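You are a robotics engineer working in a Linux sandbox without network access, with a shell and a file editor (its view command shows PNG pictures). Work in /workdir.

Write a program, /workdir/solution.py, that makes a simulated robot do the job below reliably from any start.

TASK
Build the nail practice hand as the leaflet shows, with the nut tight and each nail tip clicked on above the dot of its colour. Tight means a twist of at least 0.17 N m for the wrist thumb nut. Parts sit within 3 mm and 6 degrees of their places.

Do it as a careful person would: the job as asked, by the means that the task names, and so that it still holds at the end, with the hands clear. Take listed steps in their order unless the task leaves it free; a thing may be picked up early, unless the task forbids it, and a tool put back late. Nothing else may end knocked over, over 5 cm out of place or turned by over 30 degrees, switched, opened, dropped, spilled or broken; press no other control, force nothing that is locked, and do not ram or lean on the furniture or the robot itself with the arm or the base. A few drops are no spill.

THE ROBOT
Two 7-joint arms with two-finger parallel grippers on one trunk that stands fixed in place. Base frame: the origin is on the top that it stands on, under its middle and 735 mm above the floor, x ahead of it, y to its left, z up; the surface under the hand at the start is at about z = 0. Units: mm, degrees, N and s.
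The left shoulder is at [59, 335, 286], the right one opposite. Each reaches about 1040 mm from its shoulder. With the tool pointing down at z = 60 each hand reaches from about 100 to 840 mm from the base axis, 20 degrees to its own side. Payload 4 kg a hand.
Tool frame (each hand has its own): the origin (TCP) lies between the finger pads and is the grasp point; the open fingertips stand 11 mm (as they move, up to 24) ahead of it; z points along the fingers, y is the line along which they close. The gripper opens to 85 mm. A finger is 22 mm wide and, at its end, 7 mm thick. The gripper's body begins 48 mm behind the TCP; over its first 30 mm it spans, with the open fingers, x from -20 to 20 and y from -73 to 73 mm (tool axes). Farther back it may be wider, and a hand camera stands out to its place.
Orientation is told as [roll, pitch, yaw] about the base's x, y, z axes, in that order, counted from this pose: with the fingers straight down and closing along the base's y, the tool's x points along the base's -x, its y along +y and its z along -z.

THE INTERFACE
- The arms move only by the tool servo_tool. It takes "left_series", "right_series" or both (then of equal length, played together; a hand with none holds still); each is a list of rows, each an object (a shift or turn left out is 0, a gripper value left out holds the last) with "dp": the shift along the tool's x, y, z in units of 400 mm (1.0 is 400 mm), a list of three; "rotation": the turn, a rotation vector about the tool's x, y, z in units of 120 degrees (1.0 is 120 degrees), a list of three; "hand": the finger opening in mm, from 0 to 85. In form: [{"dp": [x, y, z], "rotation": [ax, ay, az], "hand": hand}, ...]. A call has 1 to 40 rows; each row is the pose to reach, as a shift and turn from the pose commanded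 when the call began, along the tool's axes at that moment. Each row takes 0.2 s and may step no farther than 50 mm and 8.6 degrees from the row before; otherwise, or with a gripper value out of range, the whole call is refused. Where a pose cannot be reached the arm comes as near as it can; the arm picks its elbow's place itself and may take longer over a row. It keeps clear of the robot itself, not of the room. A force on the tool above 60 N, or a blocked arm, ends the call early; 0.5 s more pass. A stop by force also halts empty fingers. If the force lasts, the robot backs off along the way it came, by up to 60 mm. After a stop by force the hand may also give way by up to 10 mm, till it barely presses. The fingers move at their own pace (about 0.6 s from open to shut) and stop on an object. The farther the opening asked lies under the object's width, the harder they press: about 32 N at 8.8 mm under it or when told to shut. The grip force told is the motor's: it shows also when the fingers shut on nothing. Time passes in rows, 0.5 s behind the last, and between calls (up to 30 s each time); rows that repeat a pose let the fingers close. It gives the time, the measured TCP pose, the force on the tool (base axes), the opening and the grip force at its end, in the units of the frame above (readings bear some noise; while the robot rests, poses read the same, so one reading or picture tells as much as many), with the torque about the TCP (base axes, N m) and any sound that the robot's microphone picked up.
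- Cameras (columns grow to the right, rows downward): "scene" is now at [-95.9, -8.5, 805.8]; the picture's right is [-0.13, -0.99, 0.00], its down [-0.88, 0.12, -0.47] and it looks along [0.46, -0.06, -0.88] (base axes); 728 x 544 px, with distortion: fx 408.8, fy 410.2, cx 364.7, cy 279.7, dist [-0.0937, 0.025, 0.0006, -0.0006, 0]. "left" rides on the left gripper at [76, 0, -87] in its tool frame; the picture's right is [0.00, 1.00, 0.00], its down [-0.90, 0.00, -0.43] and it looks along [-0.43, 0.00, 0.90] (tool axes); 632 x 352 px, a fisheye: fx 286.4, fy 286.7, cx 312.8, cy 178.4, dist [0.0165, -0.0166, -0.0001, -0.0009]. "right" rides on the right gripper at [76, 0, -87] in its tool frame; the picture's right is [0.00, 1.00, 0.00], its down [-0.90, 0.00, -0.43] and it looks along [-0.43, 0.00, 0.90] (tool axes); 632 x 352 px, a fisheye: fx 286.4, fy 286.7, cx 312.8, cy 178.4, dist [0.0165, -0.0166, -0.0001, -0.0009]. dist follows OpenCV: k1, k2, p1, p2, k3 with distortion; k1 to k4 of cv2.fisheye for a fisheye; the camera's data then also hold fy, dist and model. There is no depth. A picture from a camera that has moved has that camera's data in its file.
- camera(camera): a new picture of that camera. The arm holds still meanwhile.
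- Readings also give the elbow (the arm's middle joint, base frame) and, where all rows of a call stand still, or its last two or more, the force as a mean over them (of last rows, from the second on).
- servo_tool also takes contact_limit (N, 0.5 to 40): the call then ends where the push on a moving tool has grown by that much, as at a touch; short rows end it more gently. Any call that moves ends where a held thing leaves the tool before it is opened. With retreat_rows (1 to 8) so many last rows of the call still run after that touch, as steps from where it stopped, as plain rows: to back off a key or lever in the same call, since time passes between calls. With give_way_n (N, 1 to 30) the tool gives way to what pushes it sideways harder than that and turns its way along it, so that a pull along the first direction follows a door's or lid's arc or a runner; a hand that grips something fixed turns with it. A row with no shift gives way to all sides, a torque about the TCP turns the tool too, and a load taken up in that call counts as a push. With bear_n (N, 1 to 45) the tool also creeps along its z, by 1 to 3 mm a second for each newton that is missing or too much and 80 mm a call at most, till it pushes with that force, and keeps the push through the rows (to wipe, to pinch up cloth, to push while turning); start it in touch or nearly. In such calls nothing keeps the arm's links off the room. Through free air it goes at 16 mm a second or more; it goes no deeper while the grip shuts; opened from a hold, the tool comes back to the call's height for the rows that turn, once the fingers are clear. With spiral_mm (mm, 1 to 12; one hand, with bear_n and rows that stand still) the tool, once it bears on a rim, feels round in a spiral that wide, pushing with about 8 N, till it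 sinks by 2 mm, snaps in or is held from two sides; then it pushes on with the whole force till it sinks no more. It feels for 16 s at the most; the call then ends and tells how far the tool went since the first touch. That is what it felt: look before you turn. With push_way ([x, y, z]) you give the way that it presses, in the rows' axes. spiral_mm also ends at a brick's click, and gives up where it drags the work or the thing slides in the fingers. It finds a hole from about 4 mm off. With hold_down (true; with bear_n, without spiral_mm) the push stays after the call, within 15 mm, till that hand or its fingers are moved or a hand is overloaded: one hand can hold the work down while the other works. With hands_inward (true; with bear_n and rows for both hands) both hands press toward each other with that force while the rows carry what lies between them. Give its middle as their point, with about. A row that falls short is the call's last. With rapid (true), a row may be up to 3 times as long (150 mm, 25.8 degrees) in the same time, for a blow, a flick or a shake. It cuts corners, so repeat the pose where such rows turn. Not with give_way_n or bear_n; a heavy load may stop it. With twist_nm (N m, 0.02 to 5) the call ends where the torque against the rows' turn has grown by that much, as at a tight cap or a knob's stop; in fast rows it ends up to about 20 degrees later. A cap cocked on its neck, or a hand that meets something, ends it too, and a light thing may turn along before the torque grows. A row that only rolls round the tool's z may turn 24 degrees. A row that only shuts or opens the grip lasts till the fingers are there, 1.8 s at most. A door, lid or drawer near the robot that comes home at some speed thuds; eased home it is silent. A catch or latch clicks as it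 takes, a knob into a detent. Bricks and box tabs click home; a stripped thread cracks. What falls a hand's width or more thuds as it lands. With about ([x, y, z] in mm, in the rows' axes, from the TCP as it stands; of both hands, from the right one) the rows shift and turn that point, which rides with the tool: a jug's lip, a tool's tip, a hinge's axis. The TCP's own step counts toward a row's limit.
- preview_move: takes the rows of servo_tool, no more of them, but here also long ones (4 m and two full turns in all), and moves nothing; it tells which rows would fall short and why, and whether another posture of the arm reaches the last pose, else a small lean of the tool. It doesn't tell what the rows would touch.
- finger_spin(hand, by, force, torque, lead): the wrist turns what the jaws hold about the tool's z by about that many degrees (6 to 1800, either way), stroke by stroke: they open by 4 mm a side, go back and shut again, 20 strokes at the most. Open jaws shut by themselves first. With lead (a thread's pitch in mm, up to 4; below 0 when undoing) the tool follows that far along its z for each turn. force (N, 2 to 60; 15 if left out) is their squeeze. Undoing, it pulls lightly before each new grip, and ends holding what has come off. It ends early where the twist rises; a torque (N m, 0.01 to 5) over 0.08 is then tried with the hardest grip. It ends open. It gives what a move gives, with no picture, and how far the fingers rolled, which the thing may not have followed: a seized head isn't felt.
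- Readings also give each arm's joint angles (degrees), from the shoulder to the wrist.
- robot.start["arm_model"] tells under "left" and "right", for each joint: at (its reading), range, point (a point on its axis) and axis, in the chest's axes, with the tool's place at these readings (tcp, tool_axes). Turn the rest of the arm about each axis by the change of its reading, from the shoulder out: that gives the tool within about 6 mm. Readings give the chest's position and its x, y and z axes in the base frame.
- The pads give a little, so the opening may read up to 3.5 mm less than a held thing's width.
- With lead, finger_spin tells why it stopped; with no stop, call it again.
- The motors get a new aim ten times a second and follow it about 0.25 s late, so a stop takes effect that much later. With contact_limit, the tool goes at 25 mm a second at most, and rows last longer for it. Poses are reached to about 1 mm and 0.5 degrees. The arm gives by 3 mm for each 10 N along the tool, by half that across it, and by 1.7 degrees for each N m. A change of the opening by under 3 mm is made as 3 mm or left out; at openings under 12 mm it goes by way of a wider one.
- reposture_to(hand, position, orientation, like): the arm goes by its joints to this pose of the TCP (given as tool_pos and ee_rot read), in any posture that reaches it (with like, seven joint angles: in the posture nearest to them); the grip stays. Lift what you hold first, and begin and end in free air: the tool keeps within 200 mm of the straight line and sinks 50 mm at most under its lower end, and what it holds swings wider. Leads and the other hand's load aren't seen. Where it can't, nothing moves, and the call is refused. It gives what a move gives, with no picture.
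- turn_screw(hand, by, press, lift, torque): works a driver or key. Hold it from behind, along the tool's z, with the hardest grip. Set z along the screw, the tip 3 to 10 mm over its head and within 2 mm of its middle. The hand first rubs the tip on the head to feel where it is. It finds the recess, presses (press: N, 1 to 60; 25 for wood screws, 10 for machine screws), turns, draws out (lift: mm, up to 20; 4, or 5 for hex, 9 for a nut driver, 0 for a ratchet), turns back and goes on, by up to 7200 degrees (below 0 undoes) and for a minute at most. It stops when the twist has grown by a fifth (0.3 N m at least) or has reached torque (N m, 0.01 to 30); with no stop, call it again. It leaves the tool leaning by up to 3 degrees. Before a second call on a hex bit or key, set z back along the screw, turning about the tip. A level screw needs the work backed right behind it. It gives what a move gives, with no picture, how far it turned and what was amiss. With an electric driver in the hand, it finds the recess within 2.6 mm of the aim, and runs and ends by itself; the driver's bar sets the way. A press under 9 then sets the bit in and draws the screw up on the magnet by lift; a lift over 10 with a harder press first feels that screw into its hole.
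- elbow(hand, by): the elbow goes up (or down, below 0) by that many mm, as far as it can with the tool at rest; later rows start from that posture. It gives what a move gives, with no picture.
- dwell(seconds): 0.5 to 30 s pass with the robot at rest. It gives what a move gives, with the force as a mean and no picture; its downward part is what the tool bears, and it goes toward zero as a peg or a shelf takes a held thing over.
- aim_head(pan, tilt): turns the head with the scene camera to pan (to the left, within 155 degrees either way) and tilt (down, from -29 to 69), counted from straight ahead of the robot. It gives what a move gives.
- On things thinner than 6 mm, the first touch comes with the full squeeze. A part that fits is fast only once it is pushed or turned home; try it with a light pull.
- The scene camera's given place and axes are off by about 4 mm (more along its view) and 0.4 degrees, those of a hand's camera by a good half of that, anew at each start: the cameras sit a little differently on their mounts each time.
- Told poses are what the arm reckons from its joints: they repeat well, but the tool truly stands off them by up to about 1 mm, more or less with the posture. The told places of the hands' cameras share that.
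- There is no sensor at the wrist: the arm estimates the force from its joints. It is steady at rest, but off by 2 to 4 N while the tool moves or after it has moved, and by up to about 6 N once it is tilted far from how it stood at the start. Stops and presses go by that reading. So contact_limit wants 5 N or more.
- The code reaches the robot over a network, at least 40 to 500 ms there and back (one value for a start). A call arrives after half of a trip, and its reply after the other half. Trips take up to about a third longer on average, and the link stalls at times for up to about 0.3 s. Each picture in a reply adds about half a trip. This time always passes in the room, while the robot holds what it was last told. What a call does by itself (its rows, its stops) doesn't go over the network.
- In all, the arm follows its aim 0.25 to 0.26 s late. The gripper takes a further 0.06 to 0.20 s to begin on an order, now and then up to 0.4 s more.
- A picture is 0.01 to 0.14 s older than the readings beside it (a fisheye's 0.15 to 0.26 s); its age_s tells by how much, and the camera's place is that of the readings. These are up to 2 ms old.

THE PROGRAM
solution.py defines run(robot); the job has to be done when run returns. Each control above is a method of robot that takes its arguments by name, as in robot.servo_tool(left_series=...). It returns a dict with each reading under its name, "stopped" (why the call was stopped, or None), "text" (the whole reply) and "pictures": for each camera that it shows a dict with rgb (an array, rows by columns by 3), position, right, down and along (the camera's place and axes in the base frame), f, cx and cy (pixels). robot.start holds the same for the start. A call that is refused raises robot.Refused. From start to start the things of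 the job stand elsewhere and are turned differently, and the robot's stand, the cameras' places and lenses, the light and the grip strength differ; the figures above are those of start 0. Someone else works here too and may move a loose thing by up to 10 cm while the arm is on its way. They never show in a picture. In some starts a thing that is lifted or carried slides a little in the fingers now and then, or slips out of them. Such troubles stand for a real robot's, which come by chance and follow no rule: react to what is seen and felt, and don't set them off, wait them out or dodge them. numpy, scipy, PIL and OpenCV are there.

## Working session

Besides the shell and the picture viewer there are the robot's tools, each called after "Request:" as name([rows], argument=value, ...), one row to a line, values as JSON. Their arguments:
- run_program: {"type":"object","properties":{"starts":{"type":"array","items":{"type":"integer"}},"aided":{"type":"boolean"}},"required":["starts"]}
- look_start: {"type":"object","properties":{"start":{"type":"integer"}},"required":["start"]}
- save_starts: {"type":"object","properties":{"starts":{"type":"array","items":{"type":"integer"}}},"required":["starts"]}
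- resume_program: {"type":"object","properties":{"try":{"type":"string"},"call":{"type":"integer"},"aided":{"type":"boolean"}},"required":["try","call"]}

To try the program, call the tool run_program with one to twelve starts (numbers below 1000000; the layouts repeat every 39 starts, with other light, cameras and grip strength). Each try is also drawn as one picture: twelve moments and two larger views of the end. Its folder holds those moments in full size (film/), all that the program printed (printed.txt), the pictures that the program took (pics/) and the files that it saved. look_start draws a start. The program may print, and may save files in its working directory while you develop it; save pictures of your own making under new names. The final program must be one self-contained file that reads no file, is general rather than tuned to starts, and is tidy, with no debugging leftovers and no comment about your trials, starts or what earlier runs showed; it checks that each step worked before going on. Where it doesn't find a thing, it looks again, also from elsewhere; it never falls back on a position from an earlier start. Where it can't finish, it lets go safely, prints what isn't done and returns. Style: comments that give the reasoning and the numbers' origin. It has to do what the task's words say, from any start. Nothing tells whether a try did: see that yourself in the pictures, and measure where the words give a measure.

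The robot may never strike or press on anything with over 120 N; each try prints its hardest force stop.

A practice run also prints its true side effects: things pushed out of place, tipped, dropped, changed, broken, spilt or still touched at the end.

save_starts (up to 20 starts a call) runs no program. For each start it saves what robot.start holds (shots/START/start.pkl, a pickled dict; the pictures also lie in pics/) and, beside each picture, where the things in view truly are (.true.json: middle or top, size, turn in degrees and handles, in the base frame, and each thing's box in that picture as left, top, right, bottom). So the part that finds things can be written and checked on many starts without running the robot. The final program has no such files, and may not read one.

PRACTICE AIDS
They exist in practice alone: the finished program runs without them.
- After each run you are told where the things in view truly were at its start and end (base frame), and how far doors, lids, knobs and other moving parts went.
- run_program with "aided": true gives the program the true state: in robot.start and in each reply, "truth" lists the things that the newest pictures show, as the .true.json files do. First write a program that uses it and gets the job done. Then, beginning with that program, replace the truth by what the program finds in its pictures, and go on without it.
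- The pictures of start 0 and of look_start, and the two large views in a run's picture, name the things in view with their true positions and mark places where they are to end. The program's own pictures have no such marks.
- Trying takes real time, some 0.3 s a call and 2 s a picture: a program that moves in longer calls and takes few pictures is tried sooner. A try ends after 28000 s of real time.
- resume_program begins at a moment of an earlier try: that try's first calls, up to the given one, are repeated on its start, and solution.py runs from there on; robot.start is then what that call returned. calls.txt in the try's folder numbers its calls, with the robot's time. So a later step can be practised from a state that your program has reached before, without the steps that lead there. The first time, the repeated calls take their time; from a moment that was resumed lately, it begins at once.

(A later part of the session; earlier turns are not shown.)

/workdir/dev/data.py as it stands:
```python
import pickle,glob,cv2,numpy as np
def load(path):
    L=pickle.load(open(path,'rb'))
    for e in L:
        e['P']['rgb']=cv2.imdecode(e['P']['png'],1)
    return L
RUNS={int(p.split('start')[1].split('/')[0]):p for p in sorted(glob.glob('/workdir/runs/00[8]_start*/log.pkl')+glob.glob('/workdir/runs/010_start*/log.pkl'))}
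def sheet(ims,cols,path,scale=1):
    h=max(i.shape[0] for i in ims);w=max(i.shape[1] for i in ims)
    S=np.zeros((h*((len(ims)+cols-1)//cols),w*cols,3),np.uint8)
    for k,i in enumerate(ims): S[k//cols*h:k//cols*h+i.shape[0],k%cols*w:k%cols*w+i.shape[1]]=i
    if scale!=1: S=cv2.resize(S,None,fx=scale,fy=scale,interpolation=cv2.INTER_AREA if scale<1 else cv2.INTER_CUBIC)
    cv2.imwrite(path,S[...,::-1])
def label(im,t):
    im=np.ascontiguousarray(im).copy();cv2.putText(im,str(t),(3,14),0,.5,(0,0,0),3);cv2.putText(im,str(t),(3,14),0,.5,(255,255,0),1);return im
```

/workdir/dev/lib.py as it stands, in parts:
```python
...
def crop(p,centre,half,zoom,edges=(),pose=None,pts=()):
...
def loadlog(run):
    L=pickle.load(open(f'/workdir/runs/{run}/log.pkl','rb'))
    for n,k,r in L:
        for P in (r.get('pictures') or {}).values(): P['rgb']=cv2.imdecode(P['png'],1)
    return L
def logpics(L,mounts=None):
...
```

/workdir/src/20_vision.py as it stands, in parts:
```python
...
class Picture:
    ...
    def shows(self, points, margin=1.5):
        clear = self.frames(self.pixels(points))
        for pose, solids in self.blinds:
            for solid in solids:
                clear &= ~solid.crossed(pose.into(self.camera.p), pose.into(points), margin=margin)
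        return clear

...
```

```bash
cd /workdir; for f in runs/02[01]_start*/printed.txt; do echo -n "${f:5:11}: "; awk '/== nut/{p=1} /== [a-z]* tip/{p=0} p&&/^  down/{printf "%s ",$2}' $f; echo; done; cat dev/helpers.py; ls dev
```

```text
020_start0/: -1.3 
020_start1/: 3.2 2.9 3.3 -1.8 
020_start14: 4.0 3.2 3.4 -1.3 
020_start16: -0.6 
020_start17: -1.0 
020_start2/: -0.6 
020_start25: -1.2 
020_start3/: -1.1 
020_start4/: 3.0 -1.2 
020_start5/: -0.9 
020_start6/: 2.9 -0.4 
020_start8/: -1.4 
021_start11: 3.0 2.6 4.0 3.8 -1.7 
021_start12: -0.3 
021_start13: -0.4 
021_start15: 3.7 2.8 3.0 3.0 -1.5 
021_start18: -0.8 
021_start19: 3.5 -1.1 
021_start7/: -1.5 
021_start9/: 2.8 3.4 3.1 3.5 -1.8 
def show(p): return f'{p.p.round(1)} yaw {p.yaw:.1f} tilt {p.tilt:.1f}'
def tru(kind,near):
    c=[t for t in REC.truth or [] if KIND.get(t['name'],t['name'])==kind]
    if not c: return ''
    t=min(c,key=lambda t:np.linalg.norm(np.array(t['centre'])-near));return f"T{[int(v) for v in t['centre'][:2]]} z{t['foot_top_z'][0]:.0f} yaw {t['yaw']:.0f} tilt {t['tilt']}"
_a.py
_b.py
_j.py
_v.py
_w.py
_x.py
_y.py
_z.py
avg.py
ba.py
ba2.py
cal.py
collect.py
data.py
dump.py
ed.py
elbowstat.py
geo.py
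handset.py
handstat.py
helpers.py
kin.py
lay.py
leaf.py
lib.py
lib0.py
lib1.py
m1.py
m2.py
m3.py
m4.py
m5.py
restv.py
sf2.py
sf3.py
sf4.py
sf5.py
sf6.py
shapefit.py
sitstat.py
t_hand.py
t_plan.py
t_route.py
t_scene.py
t_tip.py
th.sh
tiperr.py
tips.py
tipset.py
undef.py
v1.py
v2.py
v3.py
wrap.py
x1.py
x2.py
x3.py
xbase.py
```

```bash
cd /workdir; awk '/== purple tip/{p=1} /== teal tip/{p=0} p' runs/021_start18/printed.txt | grep -vE '^  (rest|base|stock|colour|tray)|^survey|^search' | cut -c1-170 | head -90
```

```text
== purple tip 546
-- carry purple tip [('left', [129.0, 40.0])] [175.5 -20.7   4. ] yaw 59.9 tilt 0.0 546
  ways 0.734 0.275
  located purple tip [150.5  32.6   4. ] yaw 38.8 tilt 0.0 0.97 1.00 0.24 T[151, 33] z4 yaw 39 tilt 0
  at grip [-0.3 -0.1  0.1 -0.2 -0.1  0.1] [ 0.7 -0.3 -0.1]
  ground -0.2 [-0.3  0.3  7.5] 4.0
  gripped 14.4 27.3 [-0.3 -0.1 -0.  -0.  -0.  -0.2] 0.98
  in hand [ 0.1  0.  -0. ] [-0.  -0.   0.2] 0.98 0.53 0.25 [175.7 -21.1  43.7] yaw 59.9 tilt 0.3 T[176, -21] z44 yaw 60 tilt 0
  in hand [ 0.1  0.  -0. ] [-0.  -0.   0.5] 0.98 0.53 0.24 [175.7 -21.1  43.7] yaw 60.2 tilt 0.3 T[176, -21] z44 yaw 60 tilt 0
  [563] servo_tool stopped in row 5 (left hand): the force on the tool changed by as much as was asked; the commanded pose now lies on the row's line, as far along as the
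-- mount purple tip [('left', [-30.0, 0.0])] None 566
  ways 0.724 0.269
  located purple tip [175.2 -21.2   4.3] yaw 59.2 tilt 0.0 0.97 1.00 0.25 T[175, -21] z4 yaw 60 tilt 0
  at grip [-0.   0.1  0.3 -0.2  0.2 -0. ] [ 0.3 -1.1  1.3]
  ground 0.0 [ 0.3 -1.   4.8] 4.3
  gripped 14.0 27.1 [-0.7 -0.6  0.   0.   0.  -0. ] 0.91
  [579] servo_tool stopped in row 4 (left hand): the held thing left the tool; the commanded pose is now the measured one
Trying again: the purple tip has slipped out of the jaws.
  sits purple tip [ 0.3 -2.3  0.7  0.  -0.  -0.8] 0.44 1.00 T[175, -50] z4 yaw -104 tilt 180 wanted [575.5 110.6  36.8] yaw 176.5 tilt 0.0 False
-- mount purple tip [('left', [-14.0, 0.0])] None 597
  ways 0.537 0.183
  located purple tip [175.  -49.9   6.7] yaw 75.9 tilt 0.0 0.89 1.00 0.35 T[175, -50] z4 yaw -104 tilt 180
  at grip [ 0.1 -0.2  0.1  0.5  0.2  0.3] [1.9 0.2 1. ]
  ground -2.1 [ 2.2 -0.7  0.5] 6.7
  gripped 14.4 26.7 [-1.2 -0.1  0.   0.   0.  -1.2] 0.18
elbow left [ 57.3  60.9  62.   72.4 -52.8  75.5 -84.9]
  -> [  44.1   51.5   29.2   71.1  -25.2   63.7 -101.1]
  in hand [ 1.5 -0.2  0. ] [ 0. -0. -0.] 0.73 0.54 0.50 [574.8 109.3  70. ] yaw 176.4 tilt 0.1 T[575, 113] z69 yaw -3 tilt 180
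  in hand [ 1.5 -0.2  0. ] [-0.  -0.3 -0.2] 0.73 0.54 0.49 [574.8 109.3  70.1] yaw 176.3 tilt 0.2 T[575, 113] z69 yaw -3 tilt 180
  touch [-0.1  0.1  2.5  0.1 -0.1 -0. ] [-0.6  0.9  4.4] 0
  touch [ 0.3 -0.3  2.4 -0.  -0.2 -0. ] [-1.5 -0.3  6.8] 0
  touch [ 0.  -0.1  2.6 -0.  -0.1 -0. ] [-1.3  1.4  8.3] 0
  touch [-0.1 -0.1  2.5 -0.  -0.1 -0. ] [-2.2  0.2  7.5] 0
  touch [ 0.2 -0.   2.4 -0.  -0.1 -0. ] [-1.3  1.7  7.8] 0
  touch [ 0.4  0.3  2.2 -0.5  0.1  0.5] [0.1 0.1 4.8] 0
  touch [ 0.4  0.1  2.4 -0.1  0.1 -0. ] [-1.2 -0.5  6.3] 0
  touch [ 0.4  0.2  2.3 -0.1  0.1 -0. ] [-2.   1.2  4.8] 0
  touch [ 0.2 -0.2  2.5 -0.1  0.1 -0. ] [-1.7  0.9  6. ] 0
  touch [ 0.1 -0.2  2.4 -0.1  0.1 -0. ] [-1.4  0.5  5.6] 0
  touch [ 0.4  0.2  2.5 -0.1 -0.1 -0. ] [-0.3  0.8  4.7] 0
Trying again: the purple tip finds no tenon, and may be the wrong way round.
  in hand [1.  0.4 0. ] [-0.  -0.   0.4] 0.75 0.49 0.49 [174.5 -50.8  44.6] yaw -103.4 tilt 0.3 T[178, -51] z44 yaw -103 tilt 179
  in hand [1.  0.5 0. ] [-0.  -0.   0.8] 0.74 0.53 0.48 [174.4 -50.9  44.7] yaw -103.0 tilt 0.2 T[178, -51] z44 yaw -103 tilt 179
  [657] servo_tool stopped in row 6 (left hand): the force on the tool changed by as much as was asked; the commanded pose now lies on the row's line, as far along as the
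  sits purple tip [ 0.3 -2.5  0.7  0.  -0.   0.1] 0.44 1.00 T[180, -51] z4 yaw -104 tilt 180 wanted [575.2 110.7  36.8] yaw 176.5 tilt 0.0 False
-- mount purple tip [('left', [-14.0, 0.0])] None 673
  located purple tip [177.2 -50.5   5.5] yaw -104.1 tilt 0.0 0.70 1.00 0.54 T[180, -51] z4 yaw -104 tilt 180
  at grip [ 0.  -0.3 -0.1  0.1 -0.   0.1] [ 2.1 -1.3  2.2]
  ground -1.4 [ 1.5 -2.2  4. ] 5.5
  gripped 14.0 26.5 [-1.  -0.7  0.  -0.  -0.  -2.6] 0.55
  in hand [ 0.5 -0.5  0. ] [0.  0.  0.1] 0.47 0.51 0.54 [575.9 111.4  69.7] yaw 176.5 tilt 0.0 T[576, 108] z70 yaw 180 tilt 180
  in hand [-1.2 -1.3 -0. ] [0.1 0.  0.3] 0.32 0.51 0.66 [576.7 109.7  69.7] yaw 176.8 tilt 0.1 T[576, 108] z70 yaw 180 tilt 180
  touch [ 0.5 -0.1  1.7 -0.1  0.   0. ] [-0.8  1.6  3.1] 0
  touch [ 0.5 -0.2  1.7 -0.1 -0.2  0. ] [-0.5  1.3  6. ] 0
  touch [ 0.5 -0.2  1.8 -0.1 -0.2  0. ] [-1.7  0.4  5.8] 0
  touch [ 0.7 -0.1  1.8 -0.1 -0.3  0. ] [-0.7  1.2  5.6] 0
  touch [ 0.4 -0.1  1.8 -0.1 -0.2  0. ] [-0.9  0.6  6. ] 0
  touch [ 0.6 -0.5  1.7 -0.1 -0.3  0. ] [-1.   0.5  4.2] 0
  touch [ 0.1 -0.   1.7 -0.1 -0.2  0. ] [-1.7  0.5  6.6] 0
  touch [ 0.7  0.4  1.7 -0.1 -0.2  0. ] [-2.8  1.4  3.7] 0
  touch [ 0.4  0.1  1.6 -0.1 -0.3  0. ] [0.1 1.3 6.6] 0
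  touch [ 0.6 -0.   1.6 -0.1 -0.2  0. ] [-0.6  0.   6.5] 0
  touch [ 0.5 -0.   1.6 -0.1 -0.3  0. ] [-0.8 -0.7  5.8] 0
Trying again: the purple tip finds no tenon, and may be the wrong way round.
  in hand [-1.5 -0.   0. ] [ 0. -0. -0.] 0.57 0.50 0.52 [178.4 -50.1  43.5] yaw 75.8 tilt 0.1 T[181, -50] z44 yaw -101 tilt 180
  in hand [-1.5  0.   0. ] [ 0.  -0.2 -0.1] 0.57 0.52 0.54 [178.4 -50.2  43.5] yaw 75.7 tilt 0.1 T[181, -50] z44 yaw -101 tilt 180
  sits purple tip [ 0.5 -2.2  0.7  0.  -0.   0.4] 0.45 1.00 T[179, -50] z4 yaw -101 tilt 180 wanted [575.6 110.6  36.9] yaw 176.5 tilt 0.0 False
-- mount purple tip [('right', [-14.0, 0.0])] None 748
  located purple tip [179.5 -50.8   6.3] yaw 78.4 tilt 0.0 0.89 1.00 0.36 T[179, -50] z4 yaw -101 tilt 180
  at grip [ 0.5  0.5  0.   0.2 -0.2 -0.2] [-0.9  0.8  2. ]
  ground -2.1 [0.2 3.2 2.8] 6.3
  gripped 14.0 26.8 [-0.5 -1.4  0.   0.  -0.  -0.2] 0.13
  in hand [-0.3 -0.  -0. ] [ 0.   0.  -0.1] 0.44 0.58 0.59 [575.4 111.6  69.6] yaw 176.6 tilt 0.0 T[574, 111] z70 yaw -3 tilt 180
  in hand [ 2.9 -0.8  0. ] [ 0.  -0.4  0. ] 0.78 0.50 0.55 [574.4 108.4  69.7] yaw 176.7 tilt 0.4 T[574, 111] z70 yaw -3 tilt 180
  touch [ 0.5  0.1  2.7  0.2 -0.2  0.1] [-1.2  0.1  2.8] 0
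  touch [ 0.1 -0.4  2.7  0.1 -0.1 -0. ] [-0.8 -1.5  5.4] 0
  touch [ 0.2 -0.1  2.6  0.1 -0.1 -0. ] [-1.  -1.3  5.6] 0
  touch [ 0.6  0.2  2.4  0.1 -0.1 -0. ] [-1.1 -1.5  3.5] 0
  touch [ 0.1 -0.   2.5  0.1 -0.1 -0. ] [-1.4 -0.7  5.2] 0
  touch [ 0.3  0.3  2.4  0.1 -0.1 -0. ] [-0.8 -1.7  4.1] 0
  touch [-0.1  0.5  2.5  0.1 -0.2 -0. ] [0.  0.9 3.7] 0
  touch [ 0.2  0.2  2.6  0.1 -0.1 -0. ] [-0.9 -3.5  4.2] 0
  touch [ 0.7  0.3  2.4  0.1 -0.  -0.3] [-0.2  0.7  4.1] 0
  touch [ 0.3  0.7  2.2 -0.   0.2 -0.3] [ 0.2 -1.   4.9] 0
  touch [ 0.1  0.3  2.4 -0.   0.2 -0.3] [-2.4 -2.   5.8] 0
Trying again: the purple tip finds no tenon, and may be the wrong way round.
  [807] servo_tool stopped in row 7 (right hand): the held thing left the tool; the commanded pose is now the measured one
Letting go here: the purple tip has slipped out of the jaws.
  sits purple tip [ 0.6 -2.2  0.6  0.  -0.  -0.3] 0.44 1.00 T[212, -35] z4 yaw 105 tilt 0 wanted [575.5 110.7  36.8] yaw 176.5 tilt 0.0 False
-- mount purple tip [('right', [-165.0, 0.0])] None 825
```

```bash
cd /workdir; sed -n 1,29p src/25_parts.py; sed -n 48,99p src/25_parts.py; sed -n 112,148p src/25_parts.py; sed -n 120,253p src/30_find.py
```

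```text
# --------------------------------------------------------------------------
# The kit, as measured in calibrated pictures. Each frame has its origin under the part's middle;
# fingers and nail tips point along -y.
# --------------------------------------------------------------------------
SKIN, HOLE, WHITE = (1.07, -0.43, -0.43), (-0.3, -0.1, 0.0), (-0.4, 0.0, 0.7)
DARK, GREEN = (-0.1, -0.3, -0.1), (-0.6, 1.0, -0.4)

HAND_OUTLINE = np.array([
    (21.8, 52.9), (9.8, 59.0), (-14.1, 59.1), (-21.9, 57.3), (-29.8, 50.5), (-34.0, 41.8), (-38.6, 28.6),
    (-46.0, 0.1), (-48.4, -24.8), (-48.3, -40.7), (-44.7, -46.5), (-40.0, -49.8), (-20.1, -55.8), (6.9, -59.2),
    (29.9, -54.5), (36.1, -48.3), (43.3, -28.3), (49.8, -2.0), (47.9, 9.0), (39.2, 26.6), (29.4, 42.5)])
BLOCK_OUTLINE = np.vstack([HAND_OUTLINE[:8], [(-48.6, -25.8), (26.9, -25.8), (26.9, 46.6)]])
PIN_HOLES = np.array([(-8.2, -6.8), (-4.2, 33.1)])  # in palm and back alike; the second takes the stud
LEDGE, BLOCK_TOP, BACK_TOP = 12.0, 24.0, 12.0  # the fingers lie on the palm's ledge, the back on its block
PEG_TOP, RING_TOP, NAIL_BED, TENON_TOP = 23.5, 10.0, 10.5, 12.0
RING_FROM_END, TENON_FROM_END, SOCKET = 8.2, 12.6, 4.0  # the socket lies off the tip's middle, to its blunt end

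FINGER_SIZES = {"thumb": (71.0, 21.7), "finger": (89.1, 17.6), "long finger": (103.1, 17.8),
                "little finger": (75.0, 15.4)}
# From the thumb to the little finger: kind, peg on the palm, direction, dot on the rest.
DIGITS = [("thumb", (38.7, 0.1), 55.9, (85.7, 6.8)), ("finger", (26.7, -44.9), 20.9, (46.7, -81.4)),
          ("long finger", (5.7, -48.9), 5.9, (4.6, -104.7)), ("finger", (-16.3, -45.9), -9.1, (-42.1, -87.1)),
          ("little finger", (-38.3, -38.8), -26.1, (-83.0, -59.6))]
# Middle and spread of each colour's hue under all sorts of light; white has none.
HUES = {"red": (1.5, 7.5), "pink": (329.0, 25.0), "purple": (279.0, 25.0), "teal": (176.0, 20.0)}
TIPS = [f"{colour} tip" for colour in (*HUES, "white")]
LARGE = ["palm", "back"]
    return np.array([0.0, TENON_FROM_END - FINGER_SIZES[kind][0] / 2, 0.0])


def finger_shape(kind):
    length, width = FINGER_SIZES[kind]
    ring, tenon, end = ring_of(kind)[1], tenon_of(kind)[1], -length / 2

    def section(y, breadth, height):
        return [(side * across * breadth / 2, y, up * height) for side in (1, -1)
                for across, up in ((0.87, 0.0), (1.0, 0.57), (0.68, 0.85), (0.25, 1.0))]

    knuckles = ring - 12.5 - 0.15 * length, ring + 14.2 - 0.56 * length
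    return [Solid(prism(circle(0, ring, 0, 9.2), 0, RING_TOP), SKIN),
            Solid(section(ring - 6, 12.3 + 0.16 * width, 10.3) + section(knuckles[0], width, 16.3)
                  + section(knuckles[1], 0.98 * width, 16.5) + section(end + 18, 0.91 * width, 11.3), SKIN),
            Solid(section(end + 18, 0.91 * width, 11.0) + section(end + 7, 0.86 * width, NAIL_BED)
                  + section(end + 2, 0.7 * width, 9.0) + section(end, 0.43 * width, 6.5), SKIN),
            Solid(circle(0, ring, RING_TOP, 3.3), HOLE, 2.0),
            Solid(prism(oblong(0, tenon, 5.1, 8.1), TENON_TOP - 0.5, TENON_TOP), WHITE, 2.0)]


def tip_shape(tint):
    """An egg, blunt toward the knuckle, with upright sides under a dome."""
    half = [(1.3, 12.2), (3.4, 11.5), (5.2, 9.65), (6.6, 6.1), (7.1, 1.0), (6.55, -4.05), (5.3, -8.1),
            (3.85, -10.65), (1.65, -12.2)]
    return [Solid([(side * x * across, y * along, z) for x, y in half for side in (1, -1) for across, along, z in
                   ((0.98, 0.98, 0.0), (1.0, 1.0, 4.8), (0.8, 0.88, 6.6), (0.3, 0.5, 8.0))], tint)]


def rest_shape():
    solids = [Solid(prism(oblong(0, 0, *REST_SIZE, 16), 0, REST_TOP), DARK, 0.5)]
    solids += [Solid(circle(*dot, REST_TOP, 5.0), OWN, 2.0) for *_, dot in DIGITS]
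    for kind, _, direction, dot in DIGITS:  # a cradle with two cheeks lies 21 mm short of each dot
        cradle = prism(oblong(0, 21, FINGER_SIZES[kind][1] + 7, 14), REST_TOP, REST_TOP + LEDGE + 6)
        solids.append(Solid(flat(*dot, 0, direction).out(cradle)))
    return solids + [Solid(PALM_ON_REST.out(prism(circle(*hole, 0, 3.0, 8), 0, top - REST_TOP)))
                     for hole, top in zip(PIN_HOLES, (GUIDE_TOP, STUD_TOP))]


def rim_shape():
    width, length = TRAY_SIZE
    bars = [oblong(side * (width / 2 - 2.5), 0, 5, length - 12) for side in (1, -1)]
    bars += [oblong(0, side * (length / 2 - 2.5), width - 12, 5) for side in (1, -1)]
    bars += [circle(a * (width / 2 - 8), b * (length / 2 - 8), 0, 6, 8) for a in (1, -1) for b in (1, -1)]
    return [Solid(prism(bar, 0, TRAY_RIM)) for bar in bars]


SHAPES = {
    "rest": rest_shape(),
    "rim": rim_shape(),
    "robot": [*(Solid(prism(circle(60, y, 0, 62, 12), 0, 330)) for y in (-330, 330)),  # the arms' posts and the mast
              Solid(prism(circle(0, 0, 0, 55, 12), 0, 62)), Solid(prism(oblong(10, 0, 140, 56), 60, 114))],
    **{kind: finger_shape(kind) for kind in FINGER_SIZES},
    **{kind: tip_shape(ANY if kind == "white tip" else OWN) for kind in TIPS},
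}


@dataclass(eq=False)
class Part:
    kind: str
    pose: Pose  # in the base frame; of a held part in the tool's
    score: float = 1.0  # how well it matched when it was last seen
    either_way: bool = True  # a nail tip's ends are nearly alike, so a closer look may turn it round


@dataclass(eq=False)
class Seat:
    """A part's place on the hand."""
    kind: str
    pose: Pose  # in the rest's frame
    base: "Seat"  # the part that carries it; None for the rest's own pins
    focus: np.ndarray  # the points that have to be in sight for fitting it, in the part's frame
    depth: float  # how far pin or peg enter it
    fast: bool = False  # the part is on, and tight or clicked if it has to be


@functools.cache
def points_of(kind):
    return np.vstack([solid.points for solid in SHAPES[kind]])


@functools.cache
def footprint(kind):
    """Points round a part's outline, at a height that meets the rims and all other parts."""
    corners = points_of(kind)[:, :2]
    corners = corners[ConvexHull(corners).vertices]
    rim = np.vstack([np.linspace(a, b, int(np.linalg.norm(b - a) / 7) + 1, endpoint=False)
                     for a, b in zip(corners, np.roll(corners, -1, 0))])
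    return np.c_[rim, np.full(len(rim), 4.5)]

def tip_colour(picture, pose):
    """The more colourful half of a tip's top, which leaves out the glints; grey ground tells the light's cast."""
    ring = circle(0, 0, 1, 1, 16)
    top = picture.colours(picture.pixels(pose.out([ring * (6 * r, 10.5 * r, 6.5) for r in (0.25, 0.5, 0.7, 0.85)])))
    ground = np.median(picture.colours(picture.pixels(pose.out([ring * (15, 20, 0)])))[0], 0) + 1
    chroma = hue_and_chroma(top)[1]
    cast = ground / ground.mean() if np.ptp(ground) < 0.17 * ground.mean() else 1.0
    return top[chroma >= np.median(chroma)].mean(0) / cast ** 0.5  # only by half, as an overexposed top has lost it


def spots_of(view, image, inner, outer, clear, yaws=(0,), among=True):
    """(cell, turn) of the best spots where the image is higher on the ring `inner` than on `outer`, all round.

    Steps beyond `clear` count little more, so a faint thing scores and a strong edge on one side doesn't.
    """
    margin, count = 24, len(image)
    image = np.pad(image, margin, "edge")

    def shifted(ring, yaw):
        shifts = np.int32(np.round(ring @ turn_z(yaw).T / view.step)) + margin
        return [image[y:y + count, x:x + count] for x, y, _ in shifts]

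    def score_at(yaw):
        steps = (a - b for a, b in zip(shifted(inner, yaw), shifted(outer, yaw)))
        return sum(step / (np.abs(step) + clear) for step in steps) / len(inner)

    scores = np.array([view.blurred(score_at(yaw), 1.2) for yaw in yaws])
    score = scores.max(0) * (view.shown & among)
    cells = np.argwhere((score > 0.38) & (score == ndimage.maximum_filter(score, int(20 / view.step))))
    return [(cell, yaws[scores[:, cell[0], cell[1]].argmax()]) for cell in cells[np.argsort(-score[tuple(cells.T)])[:16]]]


def guess_by_holes(picture, view, at_height):
    """Palm, back and fingers: their holes are dark spots on skin, and show even where parts touch."""
    smooth, ring = view.blurred(view.rgb, 1.0), circle(0, 0, 0, 1, 12)
    holes = [cell for cell, _ in spots_of(view, -smooth[..., 0], 0.8 * ring, 6.0 * ring, 30,
                                          among=is_skin(view.blurred(view.rgb, 2.5)))]
    span = np.r_[PIN_HOLES[1] - PIN_HOLES[0], 0]
    # Counted from its ring, the first four of these lines lie within any finger, and the last two beside it.
    strips = np.array([np.linspace((x, -14, z), (x, -54, z), 16) for x, z in
                       ((-5, 2), (5, 2), (-4, 10), (4, 10), (-17, 6), (17, 6))])
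    for hole in holes:
        guesses = []
        for mate, (kind, top) in itertools.product(holes, (("palm", BLOCK_TOP), ("back", BACK_TOP))):
            first, second = at_height(hole, top), at_height(mate, top)
            if abs(np.linalg.norm(second - first) - np.linalg.norm(span)) < 4:
                guesses.append((kind, flat(*first, bearing(second - first) - bearing(span)) * flat(*-PIN_HOLES[0], 0)))
        poses = [flat(*at_height(hole, RING_TOP), yaw) for yaw in range(0, 360, 3)]
        skin = picture.colours(picture.pixels(np.array([pose.out(strips.reshape(-1, 3)) for pose in poses]))) @ SKIN
        skin = np.percentile(skin.reshape(len(poses), *strips.shape[:2]), 25, axis=2)
        along = poses[np.argmax(skin[:, :4].min(1) - 0.3 * skin[:, 4:].mean(1))]
        yield guesses + [(kind, along * flat(*-ring_of(kind))) for kind in FINGER_SIZES]


def guess_by_contrast(picture, view, at_height, kinds):
    """Nail tips are more colourful or brighter than what lies round them, and the nut is darker."""
    smooth, ring, yaws = view.blurred(view.rgb, 1.2), circle(0, 0, 0, 1, 12), range(0, 180, 20)
    inner, outer, chroma = ring * (4, 8.5, 0), ring * (10.5, 15.5, 0), np.float32(hue_and_chroma(smooth)[1])
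    for image, clear in ((chroma, 20), (smooth @ np.float32((0.6, 0.4, 0)), 4)):
        for cell, yaw in spots_of(view, image, inner, outer, clear, yaws):
            pose = flat(*at_height(cell, 6.0), yaw)
            gaps = colour_gaps(tip_colour(picture, pose))
            for kind in [kind for kind in sorted(gaps, key=gaps.get) if kind in kinds and gaps[kind] < 1.15][:1]:
                yield [(kind, pose), (kind, pose * HALF_TURN)]
    for cell, _ in spots_of(view, -smooth[..., 1], 8 * ring, 19 * ring, 30, among=chroma < 40):
        yield [("nut", flat(*at_height(cell, 8.0)))]


def merit(found):
    """Which of two fits to the same patch is the better: mirror images differ only in their scatter."""
    return found.match - found.scatter


def in_good_view(picture, points, within=VIEW_RANGE):
    """For each point, whether a hand camera's picture shows it well enough to find a part there."""
    rays = points - picture.camera.p
    distances = np.linalg.norm(rays, axis=1)
    return (picture.shows(points, margin=3) & picture.frames(picture.pixels(points), margin=6)
            & (distances < within) & (-rays[:, 2] > 0.5 * distances))


def fit_lying(pictures, kind, guess):
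    """Fit a part that lies level within some 6 mm of the guess."""
    reach = 3.5 + np.ptp(points_of(kind)[:, 1]) / 25
    rough = fit(pictures, SHAPES[kind], guess, level_spread(6, turn=12), reach=reach)
    return fit(pictures, SHAPES[kind], levelled(rough.pose, guess.p[2]), level_spread(3, 1.0), reach=3)


def least_match(kind, distance):
    """True fits score higher. Shadow hides some of a tall part's outline; any pale patch is a little like the white tip."""
    if kind == "white tip":
        return 0.66 if distance < 210 else 0.76
    return 0.65 if kind in ("palm", "back", "nut") else 0.75


def find_parts(picture, ground, kinds):
    """The parts of these kinds in a hand camera's picture; `ground` gives the height of what a point lies over."""
    eye = picture.camera.p
    view = TopView(picture, (*eye[:2], 12.0), 2 * min(VIEW_RANGE, 1.8 * eye[2]), 1.25)
    view.shown &= np.linalg.norm(view.place(np.indices(view.shown.shape).T) - eye, axis=2) < min(VIEW_RANGE, 2 * eye[2])

    def at_height(cell, height):
        """The point under a thing that shows in this cell and stands `height` over the ground."""
        place = view.place(cell[::-1])
        return eye + (place - eye) * (ground(place) + height - eye[2]) / (place[2] - eye[2]) - height * UP

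    def share_in_view(kind, pose):
        return in_good_view(picture, pose.out(footprint(kind))).mean()

    parts = []
    for guesses in itertools.chain(guess_by_holes(picture, view, at_height),
                                   guess_by_contrast(picture, view, at_height, kinds)):
        fits = [(kind, fit_lying([picture], kind, guess)) for kind, guess in guesses
                if kind in kinds and share_in_view(kind, guess) > 0.5]
        for kind, best in sorted(fits, key=lambda pair: -merit(pair[1]))[:1]:
            if best.match > least_match(kind, np.linalg.norm(best.pose.p - eye)) and share_in_view(kind, best.pose) > 0.85:
                doubt = colour_gaps(tip_colour(picture, best.pose))[kind] if kind in TIPS else 0
                parts.append(Part(kind, levelled(best.pose), best.match - 0.1 * doubt))
    return apart(sorted(parts, key=lambda part: -part.score))


def covers(part, point):
    """Whether the point lies within the part's outline, seen from above."""
    return ConvexHull(part.pose.out(footprint(part.kind))[:, :2]).equations.dot((*point[:2], 1)).max() < 2


def apart(parts):
    """Of sightings at one place, the first."""
    kept = []
    for part in parts:
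        if not any(covers(other, part.pose.p) or covers(part, other.pose.p) for other in kept):
            kept.append(part)
    return kept
```

```bash
cd /workdir/dev; export OMP_NUM_THREADS=1 OPENBLAS_NUM_THREADS=1; cat > _b.py <<'E'
from lib import *
L=loadlog('021_start18');ims=[]
for i,cam,p,tr,read in logpics(L):
    if cam=='scene' or not tr or not (548<i<580 or 596<i<615 or 672<i<690 or 747<i<765): continue
    t=[t for t in tr if t['name']=='purple nail tip']
    if not t: continue
    c=np.array(t[0]['centre'],float)
    if p.shows(c[None]).all() and np.linalg.norm(p.position-c)<260:
        im=crop(p,c,22,240);cv2.putText(im,f"{i} t{t[0]['tilt']} y{t[0]['yaw']:.0f}",(3,14),0,.5,(255,255,0),1);ims.append(im)
print(len(ims));ims=ims[:18]
while len(ims)%6: ims.append(ims[0]*0)
cv2.imwrite('/workdir/tmp/v.png',np.vstack([np.hstack(ims[k:k+6]) for k in range(0,len(ims),6)])[...,::-1])
E
python3 _b.py
```

```text
Traceback (most recent call last):
  File "/workdir/dev/_b.py", line 8, in <module>
    if p.shows(c[None]).all() and np.linalg.norm(p.position-c)<260:
                                                 ^^^^^^^^^^
AttributeError: 'Picture' object has no attribute 'position'
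```

```bash
cd /workdir/dev; export OMP_NUM_THREADS=1 OPENBLAS_NUM_THREADS=1; sed -i 's/p.position/p.camera.p/' _b.py; python3 _b.py
```

```text
15
```

View /workdir/tmp/v.png

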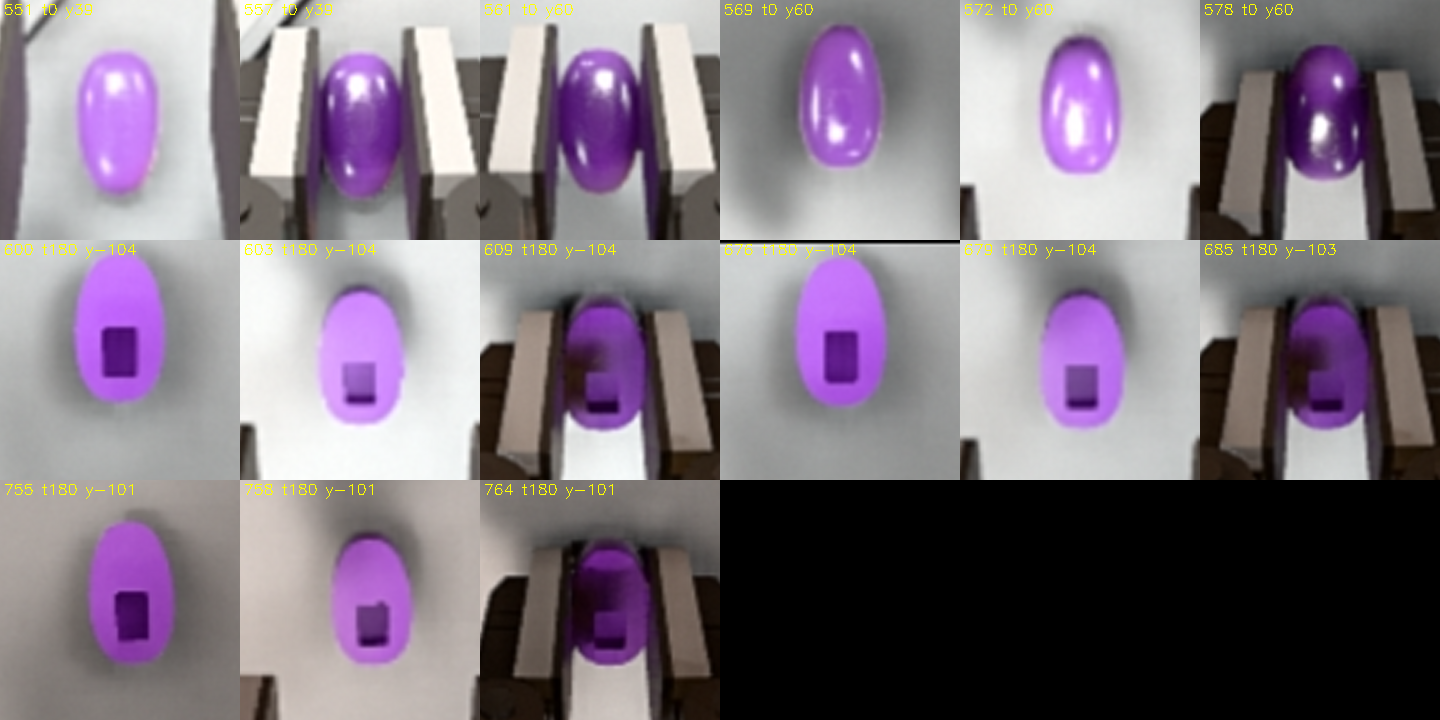

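```bash
cd /workdir; cat src/65_plan.py; sed -n 1,123p src/10_geometry.py | grep -vE '^\s*$' | head -110; cat dev/tipset.py | head -30; ls tmp/*.pkl
```

```text
# --------------------------------------------------------------------------
# Planning: how a part gets to its seat, and where it has to lie first if it can't go straight there
# --------------------------------------------------------------------------
CARRY_HEIGHT = STUD_TOP + 8  # of a part's underside over the rest
SPARE = 4.0  # more margin asked of a place that a part is moved to, since it won't get there exactly


@dataclass
class Move:
    how: str  # "mount", "carry" or "slide"
    part: Part
    holds: list
    goal: Pose = None


def effort(start, goal):
    """Of moving a part about, in the units of an arm's discomfort."""
    return np.linalg.norm(goal.p - start.p) / 30 + abs(wrap(goal.yaw - start.yaw)) / 20


def cheapest(start, poses, cost_of, enough=12):
    """The best of the `enough` nearest poses that have a finite cost, or None."""
    costs = ((effort(start, pose) + cost_of(pose), pose) for pose in sorted(poses, key=lambda p: effort(start, p)))
    found = itertools.islice((pair for pair in costs if np.isfinite(pair[0])), enough)
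    return min(found, key=lambda pair: pair[0], default=(np.inf, None))[1]


def carry_poses(start, seat):
    """Of the back, from where it lies to over its seat."""
    lifted, over = (pose.raised(CARRY_HEIGHT - pose.p[2]) for pose in (start, seat))
    return [lifted] + between(lifted, over, 40.0)


def clamp_pairs(cell, part, seat):
    """(lead, mate) for all the ways that both hands fit round the back on its seat. The lead's camera is over it."""
    balls, pairs = gripper_balls(CLAMP_OPENING), []
    for (direction, offset), arms in itertools.product(CLAMP_LINES, (cell.arms, cell.arms[::-1])):
        ends = clamps(arms[0], direction, offset), clamps(arms[1], direction + 180, -offset)
        ends = [[(hold, np.c_[hold.tool.out(balls[:, :3]), balls[:, 3]])
                 for hold in usable(cell, part, seat.raised(6), holds, play=0)] for holds in ends]
        pairs += [(a, b) if a.mounts else (b, a) for (a, a_balls), (b, b_balls) in itertools.product(*ends)
                  if (a.mounts or b.mounts) and balls_gap(a_balls, b_balls) > 8]
    return pairs


def both_reach(pose, lead, mate):
    tool = pose * mate.tool
    if np.isinf(mate.arm.discomfort(tool, mate.width)):
        return False
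    beside = mate.arm.bulk(tool, best_posture(mate.arm.side, tool)[2], mate.width)
    return np.isfinite(lead.arm.discomfort(pose * lead.tool, lead.width, beside=beside))


class Errand:
    """The ways to bring one loose part to its seat (a pose in the rest's frame)."""

    def __init__(self, cell, part, seat):
        self.cell, self.part, self.seat, self.outline = cell, part, cell.rest * seat, footprint(part.kind)
        self.pinches = pinches(cell, part.kind)
        self.mounting = usable(cell, part, self.seat, [hold for hold in self.pinches if hold.mounts], margin=0.3)
        self.pairs = clamp_pairs(cell, part, self.seat) if part.kind == "back" else []
        self.wrists = np.array([[wrist_of(hold.tool) for hold in pair] for pair in self.pairs])
        self.shoulders = np.array([[shoulder_of(hold.arm.side) for hold in pair] for pair in self.pairs])
        self.pair_costs = np.array([lead.cost + mate.cost for lead, mate in self.pairs])

    def next_move(self, margin):
        """What to do next, with the jaws `margin` clear of other things; None if there is no way."""
        holds = self.direct(self.part.pose, margin)[1]
        if holds:
            return Move("mount", self.part, holds)
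        return self.stopover(margin) or self.slide(margin + SPARE) or self.slide(margin + 1)

    def direct(self, pose, margin):
        """(cost, holds) for taking the part from this pose straight to its seat."""
        if self.pairs:
            return self.two_handed(pose, margin)
        holds = usable(self.cell, self.part, pose, self.mounting, margin=margin)[:1]
        return (holds[0].cost if holds else np.inf), holds

    def two_handed(self, pose, margin):
        spans = np.linalg.norm(pose.out(self.wrists) - self.shoulders, axis=-1).max(1)
        costs = np.where(spans < FARTHEST - 2 * margin, self.pair_costs + np.maximum(spans - 680, 0) / 6, np.inf)
        fits = functools.cache(lambda hold: usable(self.cell, self.part, pose, [hold], 0, margin + 3))
        ready = (k for k in np.argsort(costs)[:np.isfinite(costs).sum()] if all(map(fits, self.pairs[k])))
        for k in itertools.islice(ready, 40):
            if all(both_reach(step, *self.pairs[k]) for step in [pose, self.seat] + carry_poses(pose, self.seat)):
                return costs[k], list(self.pairs[k])
        return np.inf, []

    def room(self, pose):
        return self.cell.gap(pose.out(self.outline), but=self.part)

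    def stopover(self, margin, away_from=None):
        """Set the part down in a tray so that it can go straight on from there."""
        cell, part = self.cell, self.part
        holds = usable(cell, part, part.pose, self.pinches, margin=margin)[:8]

        def holds_at(pose):
            return usable(cell, part, pose, holds, play=12, margin=margin + SPARE)

        def cost_of(pose):
            found = self.room(pose) > 6 and holds_at(pose)
            return found[0].cost + self.direct(pose, margin + SPARE)[0] if found else np.inf

        spots = [tray.pose * flat(x, y, TRAY_FLOOR, yaw) for tray in cell.trays
                 for x in range(-90, 91, 30) for y in range(-75, 76, 30) for yaw in range(0, 360, 30)]
        spots = [spot for spot in spots if away_from is None or np.linalg.norm(spot.p - away_from) > 280]
        goal = holds and cheapest(part.pose, spots, cost_of, enough=40)
        return Move("carry", part, holds_at(goal)[:1], goal) if goal else None

    def slide(self, margin):
        """Slide the part in a straight line toward the nearest pose that it can be taken from."""
        cell, part, start, large = self.cell, self.part, self.part.pose, self.part.kind in LARGE
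        least = min(self.room(start) - 0.5, 3.0)

        def cost_of(pose):
            if cell.ground(pose.p) != cell.ground(start.p) or self.room(pose) < 3:
                return np.inf
            if large:
                cost = self.direct(pose, margin)[0]
            else:  # a stopover can follow
                cost = min((hold.cost for hold in usable(cell, part, pose, self.pinches, 10, margin)), default=np.inf)
            free = np.isfinite(cost) and all(self.room(step) > least for step in between(start, pose, 8.0, 6.0))
            return cost if free else np.inf

        shifts, turns = (range(-208, 209, 13), range(-150, 151, 15)) if large else (range(-60, 61, 6), [0])
        goal = cheapest(start, [start.nudged(np.array([x, y, 0, 0, 0, turn]))
                                for x in shifts for y in shifts for turn in turns if x or y or turn], cost_of)
        if goal is None:
            return None
        # No one press may reach all the way; then take the one that gets farthest.
        holds, move = usable(cell, part, start, presses(cell, part.kind), play=0, margin=0.5), None
        steps = between(start, goal, 10.0, 5.0)
        for step in steps:
            holds = [replace(hold, cost=hold.cost + cost / len(steps)) for hold in holds
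                     if np.isfinite(cost := hold.arm.discomfort(step * hold.tool, hold.width))]
            if holds:
                move = Move("slide", part, [min(holds, key=lambda hold: hold.cost)], step)
        return move
# --------------------------------------------------------------------------
# Geometry (mm and degrees throughout)
# --------------------------------------------------------------------------
UP = np.array([0.0, 0.0, 1.0])
FINGERS_DOWN = np.diag([-1.0, 1.0, -1.0])  # tool axes at orientation [0, 0, 0]
def wrap(angle):
    return (angle + 180.0) % 360.0 - 180.0
def toward(angle):
    """Level unit vector."""
    return np.array([np.cos(np.radians(angle)), np.sin(np.radians(angle)), 0.0])
def bearing(v):
    return np.degrees(np.arctan2(v[1], v[0]))
def turn_z(angle):
    c, s = toward(angle)[:2]
    return np.array([[c, -s, 0.0], [s, c, 0.0], [0.0, 0.0, 1.0]])
def turn_y(angle):
    c, s = toward(angle)[:2]
    return np.array([[c, 0.0, s], [0.0, 1.0, 0.0], [-s, 0.0, c]])
class Pose:
    """A rigid frame: origin p and axes R (as columns)."""
    def __init__(self, p, R):
        self.p, self.R = np.array(p, float), np.array(R, float)
    def __mul__(self, other):
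        return Pose(self.p + self.R @ other.p, self.R @ other.R)
    def inverse(self):
        return Pose(-self.R.T @ self.p, self.R.T)
    def out(self, points):
        """Points of this frame, told in the outer frame."""
        return np.asarray(points, float) @ self.R.T + self.p
    def into(self, points):
        return (np.asarray(points, float) - self.p) @ self.R
    def shifted(self, shift):
        return Pose(self.p + shift, self.R)
    def raised(self, height):
        return self.shifted(height * UP)
    def nudged(self, step):
        """Shifted by step[:3] and turned by step[3:] about its own origin, in outer axes."""
        return Pose(self.p + step[:3], Rotation.from_rotvec(step[3:], degrees=True).as_matrix() @ self.R)
    def step_to(self, other):
        return np.r_[other.p - self.p, Rotation.from_matrix(other.R @ self.R.T).as_rotvec(degrees=True)]
    @property
    def yaw(self):
        """Turn about the vertical, read off the y axis: that one stays level in a tool that leans."""
        return wrap(bearing(self.R[:, 1]) - 90.0)
    @property
    def tilt(self):
        return np.degrees(np.arccos(np.clip(self.R[2, 2], -1, 1)))
def between(start, goal, step, turn=7.0, most=1000):
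    """Poses on the straight way to the goal, at most `step` mm and `turn` degrees apart."""
    way = start.step_to(goal)
    count = int(np.clip(np.ceil(max(np.linalg.norm(way[:3]) / step, np.linalg.norm(way[3:]) / turn)), 1, most))
    return [start.nudged(way * (k + 1) / count) for k in range(count)]
def flat(x, y, z, yaw=0.0):
    """Pose of a thing that lies level."""
    return Pose((x, y, z), turn_z(yaw))
HALF_TURN = flat(0, 0, 0, 180)
def levelled(pose, z=None):
    return flat(*pose.p[:2], pose.p[2] if z is None else z, pose.yaw)
def differ(first, second, shift, turn):
    """Whether two poses differ by more than so many millimetres or degrees, seen from above."""
    return np.linalg.norm((first.p - second.p)[:2]) > shift or abs(wrap(first.yaw - second.yaw)) > turn
def tool_pose(p, heading, lean=0.0):
    """The tool with its camera on the side `heading`, pointing `lean` degrees out to that side.
    The line along which the jaws close always stays level.
    """
    return Pose(p, turn_z(heading + 180.0) @ turn_y(lean) @ FINGERS_DOWN)
def heading_and_lean(tool):
    return wrap(tool.yaw + 180.0), np.degrees(np.arctan2(tool.R[2, 0], -tool.R[2, 2]))
def box_distance(points, low, high):
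    """Signed distance from an axis-parallel box, below zero inside."""
    d = np.maximum(np.asarray(low) - points, points - np.asarray(high))
    return np.linalg.norm(np.maximum(d, 0), axis=-1) + np.minimum(d.max(axis=-1), 0)
def outside(pose, size, points):
    """How far points lie outside a slab, seen from above."""
    return box_distance(pose.into(points)[..., :2], -np.array(size) / 2, np.array(size) / 2)
def post_distance(points, centre, radius, height):
    """Signed distance from an upright cylinder that stands on the table."""
    d = np.stack([np.linalg.norm(points[..., :2] - centre, axis=-1) - radius, points[..., 2] - height], -1)
    return np.linalg.norm(np.maximum(d, 0), axis=-1) + np.minimum(d.max(axis=-1), 0)
from t_hand import *
out=[]
for s in range(14):
    L=load(RUNS[s])
    for i,e in enumerate(L):
        if e['cam']=='scene': continue
        p=pic(e,s);W=e['world']
        for n,t in W.items():
            if n in KIND and KIND[n] in TIPS and in_good_view(p,tpose(t).out(footprint(KIND[n]))) and p.scale_at(tpose(t).p)<.8 and (s,i,KIND[n])!=(9,18,'teal tip'):
                out.append((f'{s}.{i}',KIND[n],t,e['cam'],e['read'],{k:v for k,v in e['P'].items() if k!='rgb'},MOUNT.get((s,e['cam']),np.zeros(6))))
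pickle.dump(out,open('tmp/tips.pkl','wb'));print(len(out))
tmp/col.pkl
tmp/handset.pkl
tmp/leaf.pkl
tmp/mount.pkl
tmp/rests.pkl
tmp/tips.pkl
tmp/trays.pkl
```

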